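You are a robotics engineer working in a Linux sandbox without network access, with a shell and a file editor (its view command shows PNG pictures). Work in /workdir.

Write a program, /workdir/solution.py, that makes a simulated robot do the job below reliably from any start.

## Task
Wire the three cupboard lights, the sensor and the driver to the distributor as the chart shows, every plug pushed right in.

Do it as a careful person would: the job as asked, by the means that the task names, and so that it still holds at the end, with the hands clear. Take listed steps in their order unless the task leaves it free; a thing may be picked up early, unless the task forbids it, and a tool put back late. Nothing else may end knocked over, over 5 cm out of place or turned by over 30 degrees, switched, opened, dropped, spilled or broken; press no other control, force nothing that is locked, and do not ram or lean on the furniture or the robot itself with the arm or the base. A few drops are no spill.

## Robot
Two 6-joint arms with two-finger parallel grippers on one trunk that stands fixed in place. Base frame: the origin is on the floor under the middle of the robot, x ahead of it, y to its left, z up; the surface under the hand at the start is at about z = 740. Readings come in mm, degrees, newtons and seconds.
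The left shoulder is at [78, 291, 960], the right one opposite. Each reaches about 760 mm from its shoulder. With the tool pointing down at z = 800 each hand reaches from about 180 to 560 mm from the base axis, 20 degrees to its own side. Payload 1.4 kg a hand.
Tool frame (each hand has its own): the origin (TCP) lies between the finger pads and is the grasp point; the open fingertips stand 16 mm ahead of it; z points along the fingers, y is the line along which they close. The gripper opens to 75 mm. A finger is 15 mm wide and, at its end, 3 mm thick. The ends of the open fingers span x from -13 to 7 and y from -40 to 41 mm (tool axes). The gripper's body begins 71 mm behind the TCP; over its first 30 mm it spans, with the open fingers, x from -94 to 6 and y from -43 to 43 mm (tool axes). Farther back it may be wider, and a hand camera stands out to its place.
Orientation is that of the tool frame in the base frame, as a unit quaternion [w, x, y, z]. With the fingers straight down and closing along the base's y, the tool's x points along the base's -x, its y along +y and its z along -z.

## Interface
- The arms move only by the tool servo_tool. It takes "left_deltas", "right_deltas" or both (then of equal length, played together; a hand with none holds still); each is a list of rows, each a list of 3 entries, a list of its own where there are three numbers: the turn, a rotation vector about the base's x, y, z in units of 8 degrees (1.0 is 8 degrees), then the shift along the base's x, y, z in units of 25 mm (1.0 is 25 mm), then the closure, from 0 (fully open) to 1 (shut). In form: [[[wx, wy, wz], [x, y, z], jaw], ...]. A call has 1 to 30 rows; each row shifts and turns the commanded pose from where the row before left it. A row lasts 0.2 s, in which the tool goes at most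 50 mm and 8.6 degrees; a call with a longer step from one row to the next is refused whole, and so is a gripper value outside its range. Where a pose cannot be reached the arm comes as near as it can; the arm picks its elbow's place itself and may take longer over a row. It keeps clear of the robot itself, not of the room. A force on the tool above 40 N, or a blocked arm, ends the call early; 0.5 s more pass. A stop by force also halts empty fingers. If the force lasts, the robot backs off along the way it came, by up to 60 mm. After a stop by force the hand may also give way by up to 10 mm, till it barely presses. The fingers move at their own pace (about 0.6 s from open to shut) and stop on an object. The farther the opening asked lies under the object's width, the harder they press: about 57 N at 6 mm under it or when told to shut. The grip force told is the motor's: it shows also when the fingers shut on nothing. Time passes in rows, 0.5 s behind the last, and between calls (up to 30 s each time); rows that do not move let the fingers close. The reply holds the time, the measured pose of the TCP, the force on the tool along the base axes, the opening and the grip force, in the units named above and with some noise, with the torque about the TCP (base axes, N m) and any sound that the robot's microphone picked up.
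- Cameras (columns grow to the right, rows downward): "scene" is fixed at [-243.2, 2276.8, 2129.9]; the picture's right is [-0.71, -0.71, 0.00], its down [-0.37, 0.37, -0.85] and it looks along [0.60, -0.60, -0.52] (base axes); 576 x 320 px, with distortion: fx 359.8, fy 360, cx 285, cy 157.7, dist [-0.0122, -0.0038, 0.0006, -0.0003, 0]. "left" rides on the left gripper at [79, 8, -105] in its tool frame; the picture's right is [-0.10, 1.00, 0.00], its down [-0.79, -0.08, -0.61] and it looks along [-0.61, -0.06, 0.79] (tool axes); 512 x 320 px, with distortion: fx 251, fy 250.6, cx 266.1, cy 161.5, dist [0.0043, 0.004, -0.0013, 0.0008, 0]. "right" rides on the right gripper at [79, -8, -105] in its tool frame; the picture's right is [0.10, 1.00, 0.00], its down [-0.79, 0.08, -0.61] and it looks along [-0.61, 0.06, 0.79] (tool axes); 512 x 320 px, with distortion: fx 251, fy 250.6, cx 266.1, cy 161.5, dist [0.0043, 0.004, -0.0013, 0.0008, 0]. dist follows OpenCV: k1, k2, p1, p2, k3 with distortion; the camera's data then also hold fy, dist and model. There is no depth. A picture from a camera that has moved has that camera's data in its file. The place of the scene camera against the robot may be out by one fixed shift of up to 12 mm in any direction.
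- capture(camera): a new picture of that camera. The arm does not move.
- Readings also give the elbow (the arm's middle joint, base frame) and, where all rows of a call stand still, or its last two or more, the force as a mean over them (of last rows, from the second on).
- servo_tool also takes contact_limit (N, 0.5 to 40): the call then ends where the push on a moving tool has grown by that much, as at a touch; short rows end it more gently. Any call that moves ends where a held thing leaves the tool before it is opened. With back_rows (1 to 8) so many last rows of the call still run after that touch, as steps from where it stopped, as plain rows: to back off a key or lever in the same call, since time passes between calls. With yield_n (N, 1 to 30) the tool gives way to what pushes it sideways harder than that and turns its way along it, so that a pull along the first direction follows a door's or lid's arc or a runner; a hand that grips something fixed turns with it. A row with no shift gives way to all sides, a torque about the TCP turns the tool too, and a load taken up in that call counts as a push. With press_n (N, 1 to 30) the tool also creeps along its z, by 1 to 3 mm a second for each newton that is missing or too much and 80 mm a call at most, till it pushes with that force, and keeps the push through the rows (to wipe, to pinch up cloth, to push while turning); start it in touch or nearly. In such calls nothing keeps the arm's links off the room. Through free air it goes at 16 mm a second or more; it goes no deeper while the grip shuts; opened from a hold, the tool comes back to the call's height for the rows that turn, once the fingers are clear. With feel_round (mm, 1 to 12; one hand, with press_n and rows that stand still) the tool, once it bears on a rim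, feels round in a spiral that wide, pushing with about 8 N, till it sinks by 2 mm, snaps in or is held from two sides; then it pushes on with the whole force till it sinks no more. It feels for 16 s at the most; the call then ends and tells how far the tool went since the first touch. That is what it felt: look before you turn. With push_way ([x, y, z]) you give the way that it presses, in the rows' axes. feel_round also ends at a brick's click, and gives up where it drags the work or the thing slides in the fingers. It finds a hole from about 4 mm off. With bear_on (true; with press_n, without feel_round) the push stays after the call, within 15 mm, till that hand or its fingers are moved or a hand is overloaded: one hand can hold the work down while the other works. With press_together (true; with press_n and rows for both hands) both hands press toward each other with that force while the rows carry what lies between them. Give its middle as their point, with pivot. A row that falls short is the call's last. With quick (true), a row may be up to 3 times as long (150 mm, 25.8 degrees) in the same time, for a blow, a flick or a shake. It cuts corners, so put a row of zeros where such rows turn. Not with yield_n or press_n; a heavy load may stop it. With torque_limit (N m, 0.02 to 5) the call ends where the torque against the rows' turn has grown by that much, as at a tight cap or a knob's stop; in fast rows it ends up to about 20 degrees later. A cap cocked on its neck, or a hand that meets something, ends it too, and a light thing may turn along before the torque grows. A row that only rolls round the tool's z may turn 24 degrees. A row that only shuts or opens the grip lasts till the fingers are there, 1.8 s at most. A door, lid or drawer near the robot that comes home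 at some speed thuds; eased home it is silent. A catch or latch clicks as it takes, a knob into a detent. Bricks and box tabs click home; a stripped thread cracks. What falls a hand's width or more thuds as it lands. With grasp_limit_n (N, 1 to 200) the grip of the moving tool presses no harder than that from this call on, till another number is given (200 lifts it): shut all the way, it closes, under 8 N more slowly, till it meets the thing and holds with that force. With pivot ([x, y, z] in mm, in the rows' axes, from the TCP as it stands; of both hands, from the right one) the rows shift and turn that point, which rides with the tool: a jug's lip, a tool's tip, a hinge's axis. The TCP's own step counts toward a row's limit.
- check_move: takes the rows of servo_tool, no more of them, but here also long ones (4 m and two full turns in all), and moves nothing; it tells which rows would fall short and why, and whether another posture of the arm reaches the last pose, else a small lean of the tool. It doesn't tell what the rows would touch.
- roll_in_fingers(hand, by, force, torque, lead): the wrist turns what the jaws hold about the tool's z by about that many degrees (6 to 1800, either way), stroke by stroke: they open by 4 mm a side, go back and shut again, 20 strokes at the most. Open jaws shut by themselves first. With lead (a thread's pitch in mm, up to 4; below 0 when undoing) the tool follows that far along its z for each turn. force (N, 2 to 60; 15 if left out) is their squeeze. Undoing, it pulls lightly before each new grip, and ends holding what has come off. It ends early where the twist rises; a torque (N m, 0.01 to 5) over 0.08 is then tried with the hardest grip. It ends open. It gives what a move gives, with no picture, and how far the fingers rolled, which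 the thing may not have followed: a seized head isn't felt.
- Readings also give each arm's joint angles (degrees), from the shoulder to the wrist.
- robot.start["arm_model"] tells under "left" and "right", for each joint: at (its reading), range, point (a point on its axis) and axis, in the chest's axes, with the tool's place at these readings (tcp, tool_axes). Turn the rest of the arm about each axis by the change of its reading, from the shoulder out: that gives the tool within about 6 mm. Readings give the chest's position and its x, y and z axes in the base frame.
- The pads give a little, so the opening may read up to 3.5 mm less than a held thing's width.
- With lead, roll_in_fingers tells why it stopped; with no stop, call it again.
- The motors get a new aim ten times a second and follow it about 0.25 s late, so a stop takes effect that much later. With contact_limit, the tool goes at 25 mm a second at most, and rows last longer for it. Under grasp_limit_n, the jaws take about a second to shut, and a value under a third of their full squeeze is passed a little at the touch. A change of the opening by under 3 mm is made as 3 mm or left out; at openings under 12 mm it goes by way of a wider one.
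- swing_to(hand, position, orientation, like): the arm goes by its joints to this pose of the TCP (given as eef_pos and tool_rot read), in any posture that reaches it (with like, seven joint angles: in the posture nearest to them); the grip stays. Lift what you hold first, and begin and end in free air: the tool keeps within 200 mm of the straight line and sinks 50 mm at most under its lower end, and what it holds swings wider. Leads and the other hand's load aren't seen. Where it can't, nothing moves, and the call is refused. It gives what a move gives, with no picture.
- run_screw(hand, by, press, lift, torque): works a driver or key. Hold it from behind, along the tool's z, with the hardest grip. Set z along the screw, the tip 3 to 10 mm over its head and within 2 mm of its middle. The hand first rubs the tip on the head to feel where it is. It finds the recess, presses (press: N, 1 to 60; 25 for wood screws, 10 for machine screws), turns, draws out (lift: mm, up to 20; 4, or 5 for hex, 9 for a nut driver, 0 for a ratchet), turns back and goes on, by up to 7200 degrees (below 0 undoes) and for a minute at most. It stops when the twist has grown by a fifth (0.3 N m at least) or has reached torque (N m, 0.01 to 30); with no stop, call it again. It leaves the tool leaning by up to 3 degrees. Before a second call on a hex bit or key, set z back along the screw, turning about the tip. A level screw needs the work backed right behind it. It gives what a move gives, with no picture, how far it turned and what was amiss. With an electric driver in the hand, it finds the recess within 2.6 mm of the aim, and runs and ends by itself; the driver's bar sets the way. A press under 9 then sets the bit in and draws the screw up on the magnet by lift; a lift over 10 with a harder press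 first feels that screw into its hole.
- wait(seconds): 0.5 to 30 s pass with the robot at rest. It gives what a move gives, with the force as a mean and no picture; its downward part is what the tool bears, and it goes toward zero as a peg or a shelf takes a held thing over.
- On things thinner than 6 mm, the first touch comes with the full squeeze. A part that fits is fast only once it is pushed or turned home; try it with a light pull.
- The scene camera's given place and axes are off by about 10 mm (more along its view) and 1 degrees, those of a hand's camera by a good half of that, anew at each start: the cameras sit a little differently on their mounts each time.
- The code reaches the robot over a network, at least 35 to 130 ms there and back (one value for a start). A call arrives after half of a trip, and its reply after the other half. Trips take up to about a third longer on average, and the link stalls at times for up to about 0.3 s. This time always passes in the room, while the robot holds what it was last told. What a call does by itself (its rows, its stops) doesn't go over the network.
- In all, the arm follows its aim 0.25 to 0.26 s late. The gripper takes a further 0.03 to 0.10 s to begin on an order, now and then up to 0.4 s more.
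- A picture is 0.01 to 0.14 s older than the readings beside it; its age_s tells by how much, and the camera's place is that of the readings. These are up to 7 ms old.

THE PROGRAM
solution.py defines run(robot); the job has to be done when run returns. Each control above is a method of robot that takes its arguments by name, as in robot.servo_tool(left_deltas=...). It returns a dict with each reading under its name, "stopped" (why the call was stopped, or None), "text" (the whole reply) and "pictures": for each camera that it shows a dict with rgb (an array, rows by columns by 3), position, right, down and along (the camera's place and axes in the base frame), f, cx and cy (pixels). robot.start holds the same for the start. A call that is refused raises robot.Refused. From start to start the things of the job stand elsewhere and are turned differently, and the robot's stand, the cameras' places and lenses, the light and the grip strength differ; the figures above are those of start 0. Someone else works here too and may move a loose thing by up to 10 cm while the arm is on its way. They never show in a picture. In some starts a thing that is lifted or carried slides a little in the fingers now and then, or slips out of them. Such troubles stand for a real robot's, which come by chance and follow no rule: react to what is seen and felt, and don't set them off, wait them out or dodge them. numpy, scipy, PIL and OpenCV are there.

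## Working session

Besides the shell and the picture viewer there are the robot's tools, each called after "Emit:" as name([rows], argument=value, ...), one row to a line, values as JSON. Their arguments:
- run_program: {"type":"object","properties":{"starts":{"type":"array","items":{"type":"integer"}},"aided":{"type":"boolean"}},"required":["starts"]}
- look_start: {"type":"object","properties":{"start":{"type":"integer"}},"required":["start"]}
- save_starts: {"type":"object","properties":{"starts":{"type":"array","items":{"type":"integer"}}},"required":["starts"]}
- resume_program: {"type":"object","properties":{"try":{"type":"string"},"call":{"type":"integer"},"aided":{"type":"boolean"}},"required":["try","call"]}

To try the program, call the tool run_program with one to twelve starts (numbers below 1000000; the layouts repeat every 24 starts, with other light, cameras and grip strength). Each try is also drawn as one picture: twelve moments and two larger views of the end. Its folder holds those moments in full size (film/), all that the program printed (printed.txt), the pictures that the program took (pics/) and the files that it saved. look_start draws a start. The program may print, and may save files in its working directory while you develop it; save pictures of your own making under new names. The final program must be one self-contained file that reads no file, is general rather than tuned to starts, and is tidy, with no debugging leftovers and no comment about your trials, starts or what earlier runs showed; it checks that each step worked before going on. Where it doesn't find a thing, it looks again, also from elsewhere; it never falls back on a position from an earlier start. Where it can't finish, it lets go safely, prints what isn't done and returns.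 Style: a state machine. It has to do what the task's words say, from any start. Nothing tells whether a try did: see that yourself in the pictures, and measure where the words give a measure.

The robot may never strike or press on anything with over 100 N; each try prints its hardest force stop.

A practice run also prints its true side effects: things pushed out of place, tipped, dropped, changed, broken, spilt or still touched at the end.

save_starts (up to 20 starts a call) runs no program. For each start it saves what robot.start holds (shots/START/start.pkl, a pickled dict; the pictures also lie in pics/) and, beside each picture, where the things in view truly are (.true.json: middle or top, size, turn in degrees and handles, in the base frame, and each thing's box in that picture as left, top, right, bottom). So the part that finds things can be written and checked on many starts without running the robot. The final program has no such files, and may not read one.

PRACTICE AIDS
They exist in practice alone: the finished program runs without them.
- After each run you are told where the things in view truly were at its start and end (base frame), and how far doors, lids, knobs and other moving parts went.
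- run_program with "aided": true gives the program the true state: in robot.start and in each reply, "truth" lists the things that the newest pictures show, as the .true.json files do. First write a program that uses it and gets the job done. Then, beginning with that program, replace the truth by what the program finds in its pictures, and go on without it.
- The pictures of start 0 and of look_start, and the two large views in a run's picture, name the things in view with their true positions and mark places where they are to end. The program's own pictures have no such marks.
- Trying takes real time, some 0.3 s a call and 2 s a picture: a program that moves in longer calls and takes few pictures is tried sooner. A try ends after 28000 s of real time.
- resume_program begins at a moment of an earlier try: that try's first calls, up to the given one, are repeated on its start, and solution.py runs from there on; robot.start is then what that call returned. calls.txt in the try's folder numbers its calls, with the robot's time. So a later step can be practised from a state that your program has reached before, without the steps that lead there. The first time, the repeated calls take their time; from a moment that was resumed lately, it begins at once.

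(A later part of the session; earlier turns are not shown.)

```bash
cd /workdir && ls -la . src dev runs && wc -l src/*
```

```text
.:
total 48
drwxr-xr-x  9 agent agent 4096 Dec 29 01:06 .
drwxr-xr-x 22 root  root  4096 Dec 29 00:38 ..
drwxr-xr-x  2 agent agent 4096 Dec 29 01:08 dev
drwxr-xr-x  2 agent agent 4096 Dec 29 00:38 pics
drwxr-xr-x  8 agent agent 4096 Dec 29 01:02 runs
drwxr-xr-x 38 agent agent 4096 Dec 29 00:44 shots
-rw-r--r--  1 agent agent 4195 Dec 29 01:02 solution.py
drwxr-xr-x  2 agent agent 4096 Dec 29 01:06 src
drwxr-xr-x  3 agent agent 4096 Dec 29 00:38 start0
drwxr-xr-x  2 agent agent 4096 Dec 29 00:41 view

dev:
total 5776
drwxr-xr-x 2 agent agent    4096 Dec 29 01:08 .
drwxr-xr-x 9 agent agent    4096 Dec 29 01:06 ..
-rw-r--r-- 1 agent agent    1106 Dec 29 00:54 an1.py
-rw-r--r-- 1 agent agent  236796 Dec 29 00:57 b0.pkl
-rw-r--r-- 1 agent agent  327965 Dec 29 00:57 b1.pkl
-rw-r--r-- 1 agent agent  333117 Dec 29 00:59 b27.pkl
-rw-r--r-- 1 agent agent     930 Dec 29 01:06 cal1.py
-rw-r--r-- 1 agent agent    1509 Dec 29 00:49 exp2.py
-rw-r--r-- 1 agent agent     487 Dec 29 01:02 exp3.py
-rw-r--r-- 1 agent agent    1772 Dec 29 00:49 explib.py
-rw-r--r-- 1 agent agent     794 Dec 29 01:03 fing.py
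-rw-r--r-- 1 agent agent    1417 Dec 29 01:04 geo.py
-rw-r--r-- 1 agent agent    1217 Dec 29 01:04 geo2.py
-rw-r--r-- 1 agent agent    1936 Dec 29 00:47 kin.py
-rw-r--r-- 1 agent agent 1536790 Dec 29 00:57 m0.pkl
-rw-r--r-- 1 agent agent 1599048 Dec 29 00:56 m1.pkl
-rw-r--r-- 1 agent agent 1715672 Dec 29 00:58 m27.pkl
-rw-r--r-- 1 agent agent   23353 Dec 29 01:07 pose0.pkl
-rw-r--r-- 1 agent agent   23353 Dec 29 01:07 pose1.pkl
-rw-r--r-- 1 agent agent   23353 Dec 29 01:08 pose27.pkl
-rw-r--r-- 1 agent agent     605 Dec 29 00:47 reach.py
-rw-r--r-- 1 agent agent    1564 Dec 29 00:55 sfm.py
-rw-r--r-- 1 agent agent    2725 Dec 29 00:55 sfm2.py
-rw-r--r-- 1 agent agent    2650 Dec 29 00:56 sfm3.py
-rw-r--r-- 1 agent agent    1560 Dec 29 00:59 sfm4.py
-rw-r--r-- 1 agent agent    2874 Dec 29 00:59 sfm5.py
-rw-r--r-- 1 agent agent     910 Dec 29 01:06 tips.py
-rw-r--r-- 1 agent agent     619 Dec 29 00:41 up.py

runs:
total 32
drwxr-xr-x 8 agent agent 4096 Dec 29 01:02 .
drwxr-xr-x 9 agent agent 4096 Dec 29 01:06 ..
drwxr-xr-x 3 agent agent 4096 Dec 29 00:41 002_start1
drwxr-xr-x 4 agent agent 4096 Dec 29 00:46 004_start0
drwxr-xr-x 4 agent agent 4096 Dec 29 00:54 005_start0
drwxr-xr-x 4 agent agent 4096 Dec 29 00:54 005_start1
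drwxr-xr-x 4 agent agent 4096 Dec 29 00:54 005_start27
drwxr-xr-x 4 agent agent 4096 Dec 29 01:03 006_start4

src:
total 36
drwxr-xr-x 2 agent agent  4096 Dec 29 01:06 .
drwxr-xr-x 9 agent agent  4096 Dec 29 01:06 ..
-rw-r--r-- 1 agent agent  8040 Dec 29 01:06 a_geometry.py
-rw-r--r-- 1 agent agent  6898 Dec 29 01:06 b_arm.py
-rw-r--r-- 1 agent agent 11407 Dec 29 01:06 c_calibration.py
  210 src/a_geometry.py
  127 src/b_arm.py
  195 src/c_calibration.py
  532 total
```

```bash
cd /workdir && cat src/a_geometry.py src/b_arm.py
```

```text
"""Wires three cupboard lights, a sensor and a driver to a distributor, as the chart behind them shows."""

import itertools
import math

import cv2
import numpy as np
from scipy import ndimage, sparse
from scipy.sparse import csgraph

# ----------------------------------------------------------------------------------------------------------------
# Geometry and pictures (mm; angles in degrees unless they are rotation vectors)
# ----------------------------------------------------------------------------------------------------------------

TABLE = 740.0
UP = np.array([0.0, 0.0, 1.0])
HANDS = ("left", "right")


def vec(*parts):
    return np.hstack(parts).astype(float)


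def norm(v, axis=None):
    return np.linalg.norm(v, axis=axis)


def wrap(angle):
    return (angle + 180.0) % 360.0 - 180.0


def heading_of(v):
    return math.degrees(math.atan2(v[1], v[0]))


def level(heading):
    """The level unit vector with that heading."""
    return np.array([math.cos(math.radians(heading)), math.sin(math.radians(heading)), 0.0])


def skew(v):
    v = np.asarray(v, float)
    m = np.zeros(v.shape[:-1] + (3, 3))
    m[..., 0, 1], m[..., 0, 2], m[..., 1, 2] = -v[..., 2], v[..., 1], -v[..., 0]
    return m - np.swapaxes(m, -1, -2)


def turn(rotvec):
    return cv2.Rodrigues(np.asarray(rotvec, float))[0]


def rotvec_of(rot):
    sine = 0.5 * np.array([rot[2, 1] - rot[1, 2], rot[0, 2] - rot[2, 0], rot[1, 0] - rot[0, 1]])
    if np.trace(rot) > 2.9:
        return sine * (1.0 + sine @ sine / 6.0)
    return cv2.Rodrigues(rot)[0].ravel()


def nearest_rotation(m):
    u, _, vt = np.linalg.svd(np.asarray(m, float))
    return u @ vt


def from_quaternion(q):
    q = np.asarray(q, float) / norm(q)
    k = skew(q[1:])
    return np.eye(3) + 2.0 * q[0] * k + 2.0 * k @ k


def frame(heading, pitch=0.0, roll=0.0):
    """Axes of a thing that points along heading, its nose raised by pitch, its top leaning to the right by roll."""
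    heading, pitch, roll = np.radians([heading, pitch, roll])
    return turn([0, 0, heading]) @ turn([0, -pitch, 0]) @ turn([roll, 0, 0])


def tool_axes(heading, tilt=0.0, roll=0.0):
    """The tool's axes with the camera behind it and the fingers slanting forward from straight down by tilt."""
    return frame(heading, 0.0, roll) @ frame(0.0, tilt) @ np.diag([-1.0, 1.0, -1.0])


def blur(image, sigma):
    return cv2.GaussianBlur(image, (0, 0), sigma)


def masked_blur(image, weight, sigma):
    total = blur(weight, sigma) + 1e-4
    if image.ndim == 3:
        weight, total = weight[..., None], total[..., None]
    return blur(image * weight, sigma) / total


def disc(radius):
    return cv2.getStructuringElement(cv2.MORPH_ELLIPSE, (2 * radius + 1, 2 * radius + 1))


def grow(mask, radius):
    return cv2.dilate(mask.astype(np.uint8), disc(radius)) > 0


def shrink(mask, radius):
    return cv2.erode(mask.astype(np.uint8), disc(radius)) > 0


def lookup(image, u, v):
    """Bilinear samples of an image at any number of places."""
    shape, count = np.shape(u), np.size(u)
    padded = np.zeros((2, -(-count // 1024) * 1024), np.float32)
    padded[0, :count], padded[1, :count] = np.ravel(u), np.ravel(v)
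    values = cv2.remap(image, *padded.reshape(2, -1, 1024), cv2.INTER_LINEAR, borderMode=cv2.BORDER_REPLICATE)
    return values.reshape((-1,) + image.shape[2:])[:count].reshape(shape + image.shape[2:])


class Grid:
    """A raster on a plane: cell [row, column] lies at origin + step * (row * down + column * right)."""

    def __init__(self, origin, down, right, shape, step=1.0):
        self.origin, self.down, self.right = vec(origin), vec(down), vec(right)
        self.shape, self.step = shape, step

    def place(self, row, column):
        return self.origin + self.step * (np.multiply.outer(row, self.down) + np.multiply.outer(column, self.right))

    def points(self):
        return self.place(*np.indices(self.shape))

    def cell(self, points):
        offset = (points - self.origin) / self.step
        return offset @ self.down, offset @ self.right


# The finger as (z, front x, thickness) in the tool frame, from its end to the gripper's body.
FINGER = ((16.0, -5.5, 2.5), (-12.0, -31.0, 7.5), (-36.0, -53.0, 16.0), (-52.0, -80.0, 22.0), (-62.0, -94.0, 22.0))
FINGER_BACK = 6.5
FINGERTIP = np.array([FINGER_BACK, 0.0, FINGER[0][0]])


def finger_slices(gap):
    """The corners of the convex pieces of both fingers and of the gripper's body, in the tool frame."""
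    pieces = [np.array([(x, side * (gap / 2 + y), z) for z, front, thick in pair
                        for x in (front, FINGER_BACK) for y in (0.0, thick)])
              for side in (-1, 1) for pair in zip(FINGER, FINGER[1:])]
    half = max(45.0, gap / 2 + 22.0)
    return pieces + [np.array(list(itertools.product((-94.0, 7.0), (-half, half), (-57.0, -80.0))))]


class View:
    """A picture of a hand's camera with the arm's posture and the best estimate of where the camera was."""

    def __init__(self, picture, arm):
        self.arm, self.gap, self.posture = arm, arm.gap, arm.posture()
        self.rgb = np.ascontiguousarray(picture["rgb"])
        self.log = np.log(self.rgb.astype(np.float32) + 10.0)
        self.lens = np.array([[picture["f"], 0, picture["cx"]], [0, picture.get("fy", picture["f"]), picture["cy"]],
                              [0, 0, 1.0]])
        self.dist = vec(picture.get("dist", np.zeros(5)))
        self.slack = np.zeros(6)
        self.update()

    def update(self):
        """Places the tool and the camera by the arm's model and this picture's own correction."""
        tcp, axes = self.arm.true_pose(self.posture)
        eye, lens_axes = self.arm.camera()
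        spin = turn(self.slack[3:])
        self.tool = spin @ axes
        self.eye, self.axes = tcp + axes @ eye + self.slack[:3], self.tool @ lens_axes
        self.tcp = self.eye - self.tool @ eye
        self._open = None

    def project(self, points):
        local = (points - self.eye) @ self.axes
        depth = np.maximum(local[..., 2], 1.0)
        x, y = np.clip(local[..., 0] / depth, -3, 3), np.clip(local[..., 1] / depth, -3, 3)
        k1, k2, p1, p2, k3 = self.dist
        r2 = np.minimum(x * x + y * y, 2.0)
        radial = 1 + r2 * (k1 + r2 * (k2 + r2 * k3))
        u = self.lens[0, 0] * (x * radial + 2 * p1 * x * y + p2 * (r2 + 2 * x * x)) + self.lens[0, 2]
        v = self.lens[1, 1] * (y * radial + p1 * (r2 + 2 * y * y) + 2 * p2 * x * y) + self.lens[1, 2]
        return np.where(local[..., 2] > 1.0, u, -1e3), v

    def undistort(self, pixels):
        return cv2.undistortPoints(np.reshape(pixels, (-1, 1, 2)).astype(float), self.lens, self.dist).reshape(-1, 2)

    def on_plane(self, pixels, point, normal=UP):
        """Where the rays through these pixels meet a plane."""
        flat = self.undistort(pixels)
        rays = np.c_[flat, np.ones(len(flat))] @ self.axes.T
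        return self.eye + rays * (((point - self.eye) @ normal) / (rays @ normal))[:, None]

    def hand_mask(self):
        mask = np.zeros(self.rgb.shape[:2], np.uint8)
        for piece in finger_slices(self.gap):
            corners = np.column_stack(self.project(self.tcp + piece @ self.tool.T))
            cv2.fillConvexPoly(mask, cv2.convexHull(np.round(corners * 8).astype(np.int32)), 1, shift=3)
        return mask

    def open_mask(self):
        """1 where the picture shows the room and 0 on the hand itself and at the rim."""
        if self._open is None:
            self._open = (~grow(self.hand_mask(), self.arm.hand_margin)).astype(np.float32)
            self._open[[0, -1]] = self._open[:, [0, 1, -1]] = 0.0
        return self._open

    def sample(self, points, image=None):
        """The colours (logarithmic, unless another image is given) at these points and whether they are in view."""
        u, v = self.project(points)
        return lookup(self.log if image is None else image, u, v), lookup(self.open_mask(), u, v) > 0.99


def greenness(log_rgb):
    return log_rgb[..., 1] - 0.5 * (log_rgb[..., 0] + log_rgb[..., 2])
# ----------------------------------------------------------------------------------------------------------------
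# The arm: kinematics, a model of how the hand truly lies, and motion
# ----------------------------------------------------------------------------------------------------------------

JOINTS = [0, 1, 3, 4, 5, 6]
# The model's unknowns: joint offsets, sag under gravity, turn of the camera, shift of the hand, height of the stand.
OFFSET, SAG, CAMERA_TURN, HAND_SHIFT, STAND = slice(0, 6), slice(6, 10), slice(10, 13), slice(13, 16), 16
MODEL_MEAN = vec(np.zeros(6), 0.35, 0.1, 2.0, 1.5, np.zeros(7))
MODEL_SPREAD = vec(0.8, 0.8, 0.8, 2.0, 2.0, 1.5, 0.2, 0.3, 1.0, 2.0, [0.4] * 3, [0.7] * 3, 1.5)
GEAR_PLAY = vec(0.18, 0.07, 0.0, 0.0, 0.05, 0.04)


class Chain:
    """The kinematics of one arm, as its motors read it."""

    def __init__(self, start, hand):
        model = start["arm_model"][hand]
        chest, axes = vec(start["chest position"]), nearest_rotation(np.transpose(start["chest axes"]))
        self.at, self.range = vec(model["at"])[JOINTS], np.array(model["range"], float)[JOINTS]
        self.points = np.array(model["point"], float)[JOINTS] @ axes.T + chest
        self.axes = np.array(model["axis"], float)[JOINTS] @ axes.T
        self.axes /= norm(self.axes, 1)[:, None]
        self.tcp = axes @ vec(model["tcp"]) + chest
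        self.tool = axes @ nearest_rotation(np.transpose(model["tool_axes"]))

    def forward(self, q):
        """The tool's place and axes, and a point on each joint's axis with that axis."""
        rot, shift = np.eye(3), np.zeros(3)
        points, axes = np.empty((6, 3)), np.empty((6, 3))
        for j, angle in enumerate(np.radians(q - self.at)):
            points[j], axes[j] = rot @ self.points[j] + shift, rot @ self.axes[j]
            rot = rot @ turn(self.axes[j] * angle)
            shift = points[j] - rot @ self.points[j]
        return rot @ self.tcp + shift, rot @ self.tool, points, axes

    def inverse(self, tcp, tool, guess):
        """The joint angles nearest to guess for this pose, and by how much they miss it."""
        q, miss = vec(guess), np.inf
        for _ in range(40):
            at, rot, points, axes = self.forward(q)
            error = vec(tcp - at, 200.0 * rotvec_of(tool @ rot.T))
            miss, before = norm(error), miss
            if miss < 0.02 or abs(before - miss) < 0.002 * miss:
                break
            jacobian = np.vstack([np.einsum("jab,jb->aj", skew(axes), at - points), 200.0 * axes.T])
            step = np.degrees(jacobian.T @ np.linalg.solve(jacobian @ jacobian.T + 25.0 * np.eye(6), error))
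            q = np.clip(q + step * min(1.0, 20.0 / np.abs(step).max()), self.range[:, 0], self.range[:, 1])
        return q, miss

    def room(self, q):
        """How many degrees the joints are from their limits and the elbow from being stretched out."""
        return min((q - self.range[:, 0] - [0, 0, 20, 0, 0, 0]).min(), (self.range[:, 1] - q).min())

    def load(self, q):
        """The torque of gravity on each joint, in units of the hand's weight at 300 mm."""
        tcp, tool, points, axes = self.forward(q)
        masses = ((1, (points[1] + points[2]) / 2, 1.0), (2, (points[2] + points[3]) / 2, 0.8), (3, points[3], 0.4),
                  (5, tcp + tool @ [-15.0, 0.0, -110.0], 1.0))
        torque = np.zeros(6)
        for last, centre, mass in masses:
            arm = centre - points[:last + 1]
            torque[:last + 1] += mass * (axes[:last + 1, 1] * arm[:, 0] - axes[:last + 1, 0] * arm[:, 1])
        return torque / 300.0


class Arm:
    """What is known about one arm: its readings, the pose last commanded and the model of its errors."""

    def __init__(self, start, hand):
        self.hand, self.side = hand, 1.0 if hand == "left" else -1.0
        self.chain = Chain(start, hand)
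        self.model = MODEL_MEAN.copy()
        self.aim = None
        self.read(start)
        self.aim = self.q.copy()
        self.jaw = 0.0
        picture = start["pictures"][hand]
        tcp, tool = self.chain.forward(self.q)[:2]
        self.lens_axes = nearest_rotation(tool.T @ np.transpose([picture[k] for k in ("right", "down", "along")]))
        self.eye = tool.T @ (vec(picture["position"]) - tcp)
        self.hand_margin = 22

    def read(self, reply):
        joints = vec(reply[self.hand + "_joint angles"])[JOINTS]
        tcp, tool = vec(reply[self.hand + "_eef_pos"]), from_quaternion(reply[self.hand + "_tool_rot"])
        at, rot, points, axes = self.chain.forward(joints)
        jacobian = np.vstack([np.einsum("jab,jb->aj", skew(axes), at - points) / 0.15, axes.T / 0.0012])
        error = vec((tcp - at) / 0.15, rotvec_of(tool @ rot.T) / 0.0012)
        self.q = joints + np.degrees(np.linalg.solve(jacobian.T @ jacobian + np.eye(6) / 0.0008 ** 2,
                                                     jacobian.T @ error))
        self.gap, self.force = float(reply[self.hand + "_finger_gap"]), vec(reply[self.hand + "_ft_force"])

    def posture(self):
        return self.q - GEAR_PLAY * np.tanh(4.0 * (self.aim - self.q))

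    def bend(self, q):
        """How far the links stand from the angles that their motors read."""
        return self.model[OFFSET] + vec(0.0, self.model[SAG], 0.0) * self.chain.load(q)

    def true_pose(self, q=None):
        q = self.posture() if q is None else q
        tcp, tool = self.chain.forward(q + self.bend(q))[:2]
        return tcp + tool @ self.model[HAND_SHIFT] + UP * self.model[STAND], tool

    def solve(self, tcp, tool, guess=None):
        """The motor angles that truly give this pose, and by how much they miss it."""
        tcp = tcp - tool @ self.model[HAND_SHIFT] - UP * self.model[STAND]
        links, miss = self.chain.inverse(tcp, tool, self.q if guess is None else guess)
        return links - self.bend(links - self.bend(links)), miss

    def camera(self):
        """The camera's place and axes in the tool frame; it is turned about the fingertips, which it sees."""
        spin = turn(np.radians(self.model[CAMERA_TURN]))
        return FINGERTIP + spin @ (self.eye - FINGERTIP), spin @ self.lens_axes

    def camera_jacobian(self, view):
        """How the camera shifts (mm) and turns (radians) with each unknown of the model."""
        points, axes = self.chain.forward(view.posture + self.bend(view.posture))[2:]
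        unit = math.radians(1.0)
        jacobian = np.zeros((6, len(self.model)))
        jacobian[:, OFFSET] = unit * np.hstack([np.cross(axes, view.eye - points), axes]).T
        jacobian[:, SAG] = jacobian[:, 1:5] * self.chain.load(view.posture)[1:5]
        lever = view.eye - view.tcp - view.tool @ FINGERTIP
        jacobian[:, CAMERA_TURN] = unit * np.hstack([np.cross(view.tool.T, lever), view.tool.T]).T
        jacobian[:3, HAND_SHIFT] = view.tool
        jacobian[2, STAND] = 1.0
        return jacobian
```

```bash
cd /workdir && cat src/c_calibration.py dev/cal1.py dev/tips.py dev/explib.py dev/exp3.py
```

```text
# ----------------------------------------------------------------------------------------------------------------
# Calibration: the cameras' mounts from the fingertips, the arms' models from marks seen in several pictures
# ----------------------------------------------------------------------------------------------------------------

TIP_HALF_THICKNESS = 0.8
SLACK_SPREAD = vec([0.5] * 3, [math.radians(0.12)] * 3)
WORK_AREA = Grid((840, 620, TABLE), (-1, 0, 0), (0, -1, 0), (700, 1240))


def find_mount(arm, views):
    """Moves the arm's camera to where both open fingertips are seen as they are. Tells whether they were found."""
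    view, zoom = views[-1], 4
    brightest = np.max([v.rgb.mean(2, dtype=np.float32) for v in views], 0)
    tips = np.array([FINGERTIP + [0, side * (view.gap / 2 + TIP_HALF_THICKNESS), 0] for side in (-1, 1)])
    pixels = []
    for u, v in zip(*view.project(view.tcp + tips @ view.tool.T)):
        corner = np.array([int(u) - 36, int(v) - 36])
        patch = cv2.resize(brightest[corner[1]:corner[1] + 90, corner[0]:corner[0] + 72], None, fx=zoom, fy=zoom,
                           interpolation=cv2.INTER_CUBIC)
        dark = np.percentile(patch[-10 * zoom:], 10)
        light = np.median(patch[:10 * zoom])
        for _ in range(2):
            labels = ndimage.label(patch < 0.5 * (dark + light))[0]
            bottom = labels[-1][labels[-1] > 0]
            if light < dark + 20 or not len(bottom):
                return False
            rows, columns = np.nonzero(labels == np.bincount(bottom).argmax())
            top = rows.min()
            middle = columns[rows <= top + zoom].mean()
            if top < 6 * zoom or np.sum(rows == top + 3 * zoom) > 12 * zoom:
                return False
            light = np.median(patch[top - 5 * zoom:top - 2 * zoom, max(int(middle) - 3 * zoom, 0):int(middle) + 3 * zoom])
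        pixels.append(corner + (np.array([middle, top - 0.5]) + 0.5) / zoom - 0.5)
    rays = np.c_[view.undistort(pixels), np.ones(2)] @ arm.lens_axes.T
    across = [np.eye(3) - np.outer(ray, ray) / (ray @ ray) for ray in rays]
    eye = np.linalg.solve(sum(across), sum(a @ tip for a, tip in zip(across, tips)))
    if norm(eye - arm.eye) > 20 or max(norm(a @ (tip - eye)) for a, tip in zip(across, tips)) > 1.5:
        return False
    arm.eye, arm.hand_margin = eye, 4
    return True


class Marks:
    """The distinct spots in one picture: specks on the table and print on the boxes."""

    def __init__(self, view):
        self.view = view
        grid = WORK_AREA
        points = grid.points()[::4, ::4]
        near = view.sample(points)[1] & (norm(points - view.eye, 2) < 2.6 * (view.eye[2] - TABLE))
        self.pixels, self.places = np.zeros((0, 2)), np.zeros((0, 3))
        self.looks, self.on_table = np.zeros((0, 128), np.float32), np.zeros(0, bool)
        if near.sum() < 100:
            return
        (top, bottom), (left, right) = [4 * np.array([index.min(), index.max()]) for index in np.nonzero(near)]
        grid = Grid(grid.place(top, left), grid.down, grid.right, (bottom - top + 1, right - left + 1))
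        points = grid.points()
        colour, seen = view.sample(points, blur(view.log, 0.6))
        seen &= norm(points - view.eye, 2) < 2.6 * (view.eye[2] - TABLE)
        weight = seen.astype(np.float32)
        grey = colour.mean(2)
        relief = (grey - masked_blur(grey, weight, 10)) * weight
        image = np.uint8(128 + 127 * np.tanh(4 * relief))
        table = shrink(table_mask(colour, seen) & (np.abs(blur(relief, 2)) < 0.15), 6)
        sift = cv2.SIFT_create(0, 3, 0.015, 8, 1.6)
        found = {spot.pt: spot for spot in sift.detect(image, shrink(seen, 4).astype(np.uint8)) if spot.size < 12}
        ranked = sorted(found.values(), key=lambda spot: -spot.response)
        plain = [spot for spot in ranked if table[int(spot.pt[1]), int(spot.pt[0])]][:250]
        spots = plain + [spot for spot in ranked if not table[int(spot.pt[1]), int(spot.pt[0])]][:200]
        if not spots:
            return
        for spot in spots:
            spot.angle = 0
        spots, self.looks = sift.compute(image, spots)
        columns, rows = np.transpose([spot.pt for spot in spots]) - 0.25
        self.on_table = table[rows.astype(int), columns.astype(int)]
        self.places = grid.place(rows, columns)
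        self.pixels = np.column_stack(view.project(self.places))

    def match(self, other):
        """Index pairs of the spots that both pictures show."""
        pairs = []
        if min(len(self.looks), len(other.looks)) < 8:
            return pairs
        for height, on_table in ((0.0, True), (BOX_TOP - TABLE, False)):
            mine, theirs = [np.flatnonzero(marks.on_table == on_table) for marks in (self, other)]
            if min(len(mine), len(theirs)) < 8:
                continue
            a, b = [marks.view.on_plane(marks.pixels[index], UP * (TABLE + height))[:, :2]
                    for marks, index in ((self, mine), (other, theirs))]
            first, second = self.looks[mine], other.looks[theirs]
            unlike = (first ** 2).sum(1)[:, None] + (second ** 2).sum(1) - 2 * first @ second.T
            unlike[norm(a[:, None] - b, 2) > 55] = 1e7
            best = unlike.argmin(1)
            least, next_least = np.partition(unlike, 1, axis=1)[:, :2].T
            good = np.flatnonzero((least < 0.72 * next_least) & (least < 280 ** 2)
                                  & (unlike.argmin(0)[best] == np.arange(len(mine))))
            if len(good) < 7:
                continue
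            mapping, agree = cv2.estimateAffine2D(a[good], b[best[good]], ransacReprojThreshold=2.5)
            if mapping is not None and agree.sum() >= 6 and np.abs(mapping[:, :2] - np.eye(2)).max() < 0.2:
                good = good[agree.ravel() > 0]
                pairs += zip(mine[good], theirs[best[good]])
        return pairs


def table_mask(colour, seen):
    """Where a rectified picture shows the green top of the table."""
    smooth = masked_blur(colour, seen.astype(np.float32), 3)
    green = greenness(smooth)
    return seen & (green > 0.5 * np.percentile(green[seen], 80)) & (green > 0.03) & (smooth.mean(2) > 3.9)


class Survey:
    """Fits both arms' models so that all pictures agree on where the marks are (bundle adjustment)."""

    def __init__(self, arms):
        self.arms, self.marks, self.links = list(arms), [], []

    def add(self, view):
        marks = Marks(view)
        start = np.cumsum([0] + [len(m.pixels) for m in self.marks])
        for other, first in zip(self.marks, start):
            self.links += [(start[-1] + mine, first + theirs) for mine, theirs in marks.match(other)]
        self.marks.append(marks)

    def tracks(self):
        """For each sighting of a mark seen more than once: its picture, its mark, its ray and whether on the table."""
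        views = np.repeat(np.arange(len(self.marks)), [len(m.pixels) for m in self.marks])
        graph = sparse.coo_matrix((np.ones(len(self.links)), np.transpose(self.links)), shape=(len(views),) * 2)
        labels = csgraph.connected_components(graph, directed=False)[1]
        keep = np.bincount(labels)[labels] > 1
        rays = np.vstack([m.view.undistort(m.pixels) for m in self.marks if len(m.pixels)])
        on_table = np.concatenate([m.on_table for m in self.marks])
        return views[keep], np.unique(labels[keep], return_inverse=True)[1], rays[keep], on_table[keep]

    def fit(self, rounds=14, tolerance=16.0):
        """Returns how many sightings agree with the fit for each arm."""
        if not self.links:
            return [0] * len(self.arms)
        views = [m.view for m in self.marks]
        which, mark, rays, on_table = self.tracks()
        count, size = np.bincount(mark), len(MODEL_MEAN)
        flat = np.bincount(mark, on_table) > 0
        height = np.where(flat, TABLE, BOX_TOP)
        eyes, axes = np.array([v.eye for v in views])[which], np.array([v.axes for v in views])[which]
        way = np.einsum("nij,nj->ni", axes, np.c_[rays, np.ones(len(rays))])
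        hits = eyes + way * ((height[mark] - eyes[:, 2]) / way[:, 2])[:, None]
        places = np.column_stack([np.bincount(mark, hits[:, k]) / count for k in range(3)])
        owner = np.array([self.arms.index(v.arm) for v in views])
        shared = size * len(self.arms)
        stiffness = vec(np.tile(MODEL_SPREAD, len(self.arms)), np.tile(SLACK_SPREAD, len(views))) ** -2.0
        for step in range(rounds):
            scale = max(0.6, tolerance * 0.7 ** step)
            eyes, axes = np.array([v.eye for v in views])[which], np.array([v.axes for v in views])[which]
            offset = places[mark] - eyes
            local = np.einsum("nji,nj->ni", axes, offset)
            focal = views[0].lens[0, 0]
            error = focal * (local[:, :2] / local[:, 2:] - rays)
            weight = 1.0 / (0.5 * np.sqrt(1 + (norm(error, 1) / scale) ** 2))
            by_local = np.concatenate([np.broadcast_to(np.eye(2), (len(rays), 2, 2)),
                                       -(local[:, :2] / local[:, 2:])[..., None]], 2)
            by_place = (weight * focal / local[:, 2])[:, None, None] * by_local @ axes.transpose(0, 2, 1)
            by_camera = np.concatenate([-by_place, by_place @ skew(offset)], 2)
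            by_model = by_camera @ np.array([v.arm.camera_jacobian(v) for v in views])[which]
            cameras = sparse.hstack([block_rows(by_model, owner[which], len(self.arms)),
                                     block_rows(by_camera, which, len(views))]).tocsr()
            points = block_rows(by_place, mark, len(count))
            error = error * weight[:, None]
            lifted = places[:, 2] - height
            hold = np.where(flat, 0.4 ** -2.0 / (1 + (lifted / scale) ** 2), 15.0 ** -2.0)
            blocks = np.tile(np.eye(3) * 1e-6, (len(count), 1, 1))
            np.add.at(blocks, mark, by_place.transpose(0, 2, 1) @ by_place)
            blocks[:, 2, 2] += hold
            inverse = sparse.block_diag(np.linalg.inv(blocks), format="csr")
            pull = points.T @ error.ravel() + np.outer(hold * lifted, UP).ravel()
            mixed = cameras.T @ points
            strain = vec(*[arm.model - MODEL_MEAN for arm in self.arms], *[v.slack for v in views])
            normal = (cameras.T @ cameras - mixed @ inverse @ mixed.T).toarray() + np.diag(stiffness)
            change = -np.linalg.solve(normal, cameras.T @ error.ravel() + stiffness * strain - mixed @ (inverse @ pull))
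            places -= (inverse @ (pull + mixed.T @ change)).reshape(-1, 3)
            for arm, part in zip(self.arms, change[:shared].reshape(-1, size)):
                arm.model += part
            for view, part in zip(views, change[shared:].reshape(-1, 6)):
                view.slack += part
                view.update()
        agree = norm(error, 1) / weight < 1.0
        self.debug = dict(places=places, flat=flat, count=count, agree=np.bincount(which, agree, len(views)), err=norm(error, 1) / weight)  #DBG
        return [int(agree[owner[which] == k].sum()) for k in range(len(self.arms))]


def block_rows(blocks, columns, count):
    """A sparse matrix with one of these blocks in each block row, in the given block column."""
    return sparse.bsr_matrix((blocks, columns, np.arange(len(blocks) + 1)),
                             shape=(len(blocks) * blocks.shape[1], count * blocks.shape[2])).tocsr()
import time
__name__='x'
exec(open('dev/tips.py').read())
BOX_TOP=785.
exec(open('src/c_calibration.py').read())
for s in map(int,sys.argv[1:]):
    A,V=views(s); V=[v for v in V if v.tag=='']
    for h in HANDS:
        e=A[h].eye.copy(); print(s,h,find_mount(A[h],[v for v in V if v.arm.hand==h][:6]),A[h].eye-e)
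    S=Survey(A.values()); t=time.time()
    for v in V: v.update(); S.add(v)
    print('match',time.time()-t,len(S.links)); t=time.time(); print(S.fit(),time.time()-t,np.median(S.debug['err']),S.debug['flat'].mean())
    for h in HANDS:
        sl=np.array([v.slack for v,n in zip(V,S.debug['agree']) if v.arm.hand==h and n>30])*[1,1,1,57.3,57.3,57.3]
        print(h,A[h].model,'\n    slack rms',np.sqrt((sl**2).mean(0)),len(sl))
    print(S.debug['agree'].astype(int))
    for m in S.marks: m.looks=None
    pickle.dump([(v.eye,v.axes,v.slack,n) for v,n in zip(V,S.debug['agree'])],open(f'dev/pose{s}.pkl','wb'))
import pickle,sys
for f in('a_geometry','b_arm'): exec(open(f'src/{f}.py').read())
np.set_printoptions(precision=2,suppress=True,linewidth=200)
def views(s):
    L=pickle.load(open(f'runs/005_start{s}/log.pkl','rb')); S=L[0][1]; A={h:Arm(S,h) for h in HANDS}; V=[]
    for l in L:
        if l[0]=='move':
            a=A[l[1]]; a.aim=a.chain.inverse(*l[3],vec(l[2][l[1]+'_joint angles'])[JOINTS])[0]
        if l[0]=='cap':
            a=A[l[1]]; a.read(l[3]); v=View(l[2],a); v.tag=l[5]; V.append(v)
    return A,V
if __name__=='__main__':
    out=[]
    for s in (0,1,27):
        A,V=views(s)
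        for h in HANDS:
            W=[v for v in V if v.arm.hand==h and v.tag=='']
            im=np.max([v.rgb for v in W[:6]],0); out.append(cv2.resize(im[100:200,160:380],None,fx=4,fy=4,interpolation=cv2.INTER_CUBIC))
    cv2.imwrite('view/a.png',np.vstack([np.hstack(out[i:i+2]) for i in(0,2,4)])[:,:,::-1])
import time, pickle
LOG=[]
class X:
    def __init__(s,robot):
        s.robot=robot; s.r=robot.start; s.K={h:Kin(robot.start,h) for h in('left','right')}
        s.cmd={h:[np.array(s.r[h+'_eef_pos']),Rq(s.r[h+'_tool_rot'])] for h in('left','right')}
        s.jaw={'left':0,'right':0}
        LOG.append(('start',dict(robot.start)))
    def pose(s,h): return np.array(s.r[h+'_eef_pos']),Rq(s.r[h+'_tool_rot'])
    def servo(s,h,rows,**kw):
        s.r=s.robot.servo_tool(**{h+'_deltas':rows},**kw); LOG.append(('move',h,s.r,[c.copy() for c in s.cmd[h]]))
        if s.r['stopped'] or 'reach' in s.r['text']: print('  !!',s.r['stopped'],[l for l in s.r['text'].split('\n') if 'reach' in l])
        return s.r
    def move(s,h,p,R,jaw=None,step=30,still=0,rebase=False,**kw):
        if jaw is not None: s.jaw[h]=jaw
        p=np.array(p,float); p0,R0=s.pose(h) if rebase else s.cmd[h]
        w=np.degrees(lg(R@R0.T)); d=p-p0
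        n=int(max(1,np.ceil(np.linalg.norm(w)/8),np.ceil(np.linalg.norm(d)/step)))
        s.cmd[h]=[p,R]
        return s.servo(h,[[list(w/n/8),list(d/n/25),s.jaw[h]]]*n+[[[0,0,0],[0,0,0],s.jaw[h]]]*still,**kw)
    def rel(s,h,d,n=1,still=0,**kw):
        s.cmd[h][0]=s.cmd[h][0]+np.array(d,float)
        return s.servo(h,[[[0,0,0],list(np.array(d)/n/25),s.jaw[h]]]*n+[[[0,0,0],[0,0,0],s.jaw[h]]]*still,**kw)
    def err(s,h):
        p,R=s.pose(h); return np.round(p-s.cmd[h][0],1),np.round(np.degrees(lg(R@s.cmd[h][1].T)),1),s.r[h+'_ft_force']
    def wait(s,t):
        s.r=s.robot.wait(seconds=t); LOG.append(('wait',s.r)); return s.r
    def cap(s,h,tag=''):
        r=s.robot.capture(camera=h); LOG.append(('cap',h,r['pictures'][h],s.r,r.get('truth'),tag)); return r['pictures'][h]
    def save(s): pickle.dump(LOG,open('log.pkl','wb'))
def run(robot):
    x=X(robot)
    x.move('right',[330,-200,860],Rtool(0,0))
    x.move('left',[330,150,960],Rtool(-45,20))
    x.move('left',[330,-20,870],Rtool(-90,45)); x.wait(.5); x.cap('left')
    x.move('right',[330,-200,860],Rtool(0,0),jaw=1,still=3); x.cap('left');x.cap('right')
    x.move('right',[330,-200,860],Rtool(-90,0),jaw=0.8,still=3); x.cap('left');x.cap('right')
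    x.move('right',[330,-200,860],Rtool(-90,0),jaw=0,still=3); x.cap('left');x.cap('right')
    x.save()
```

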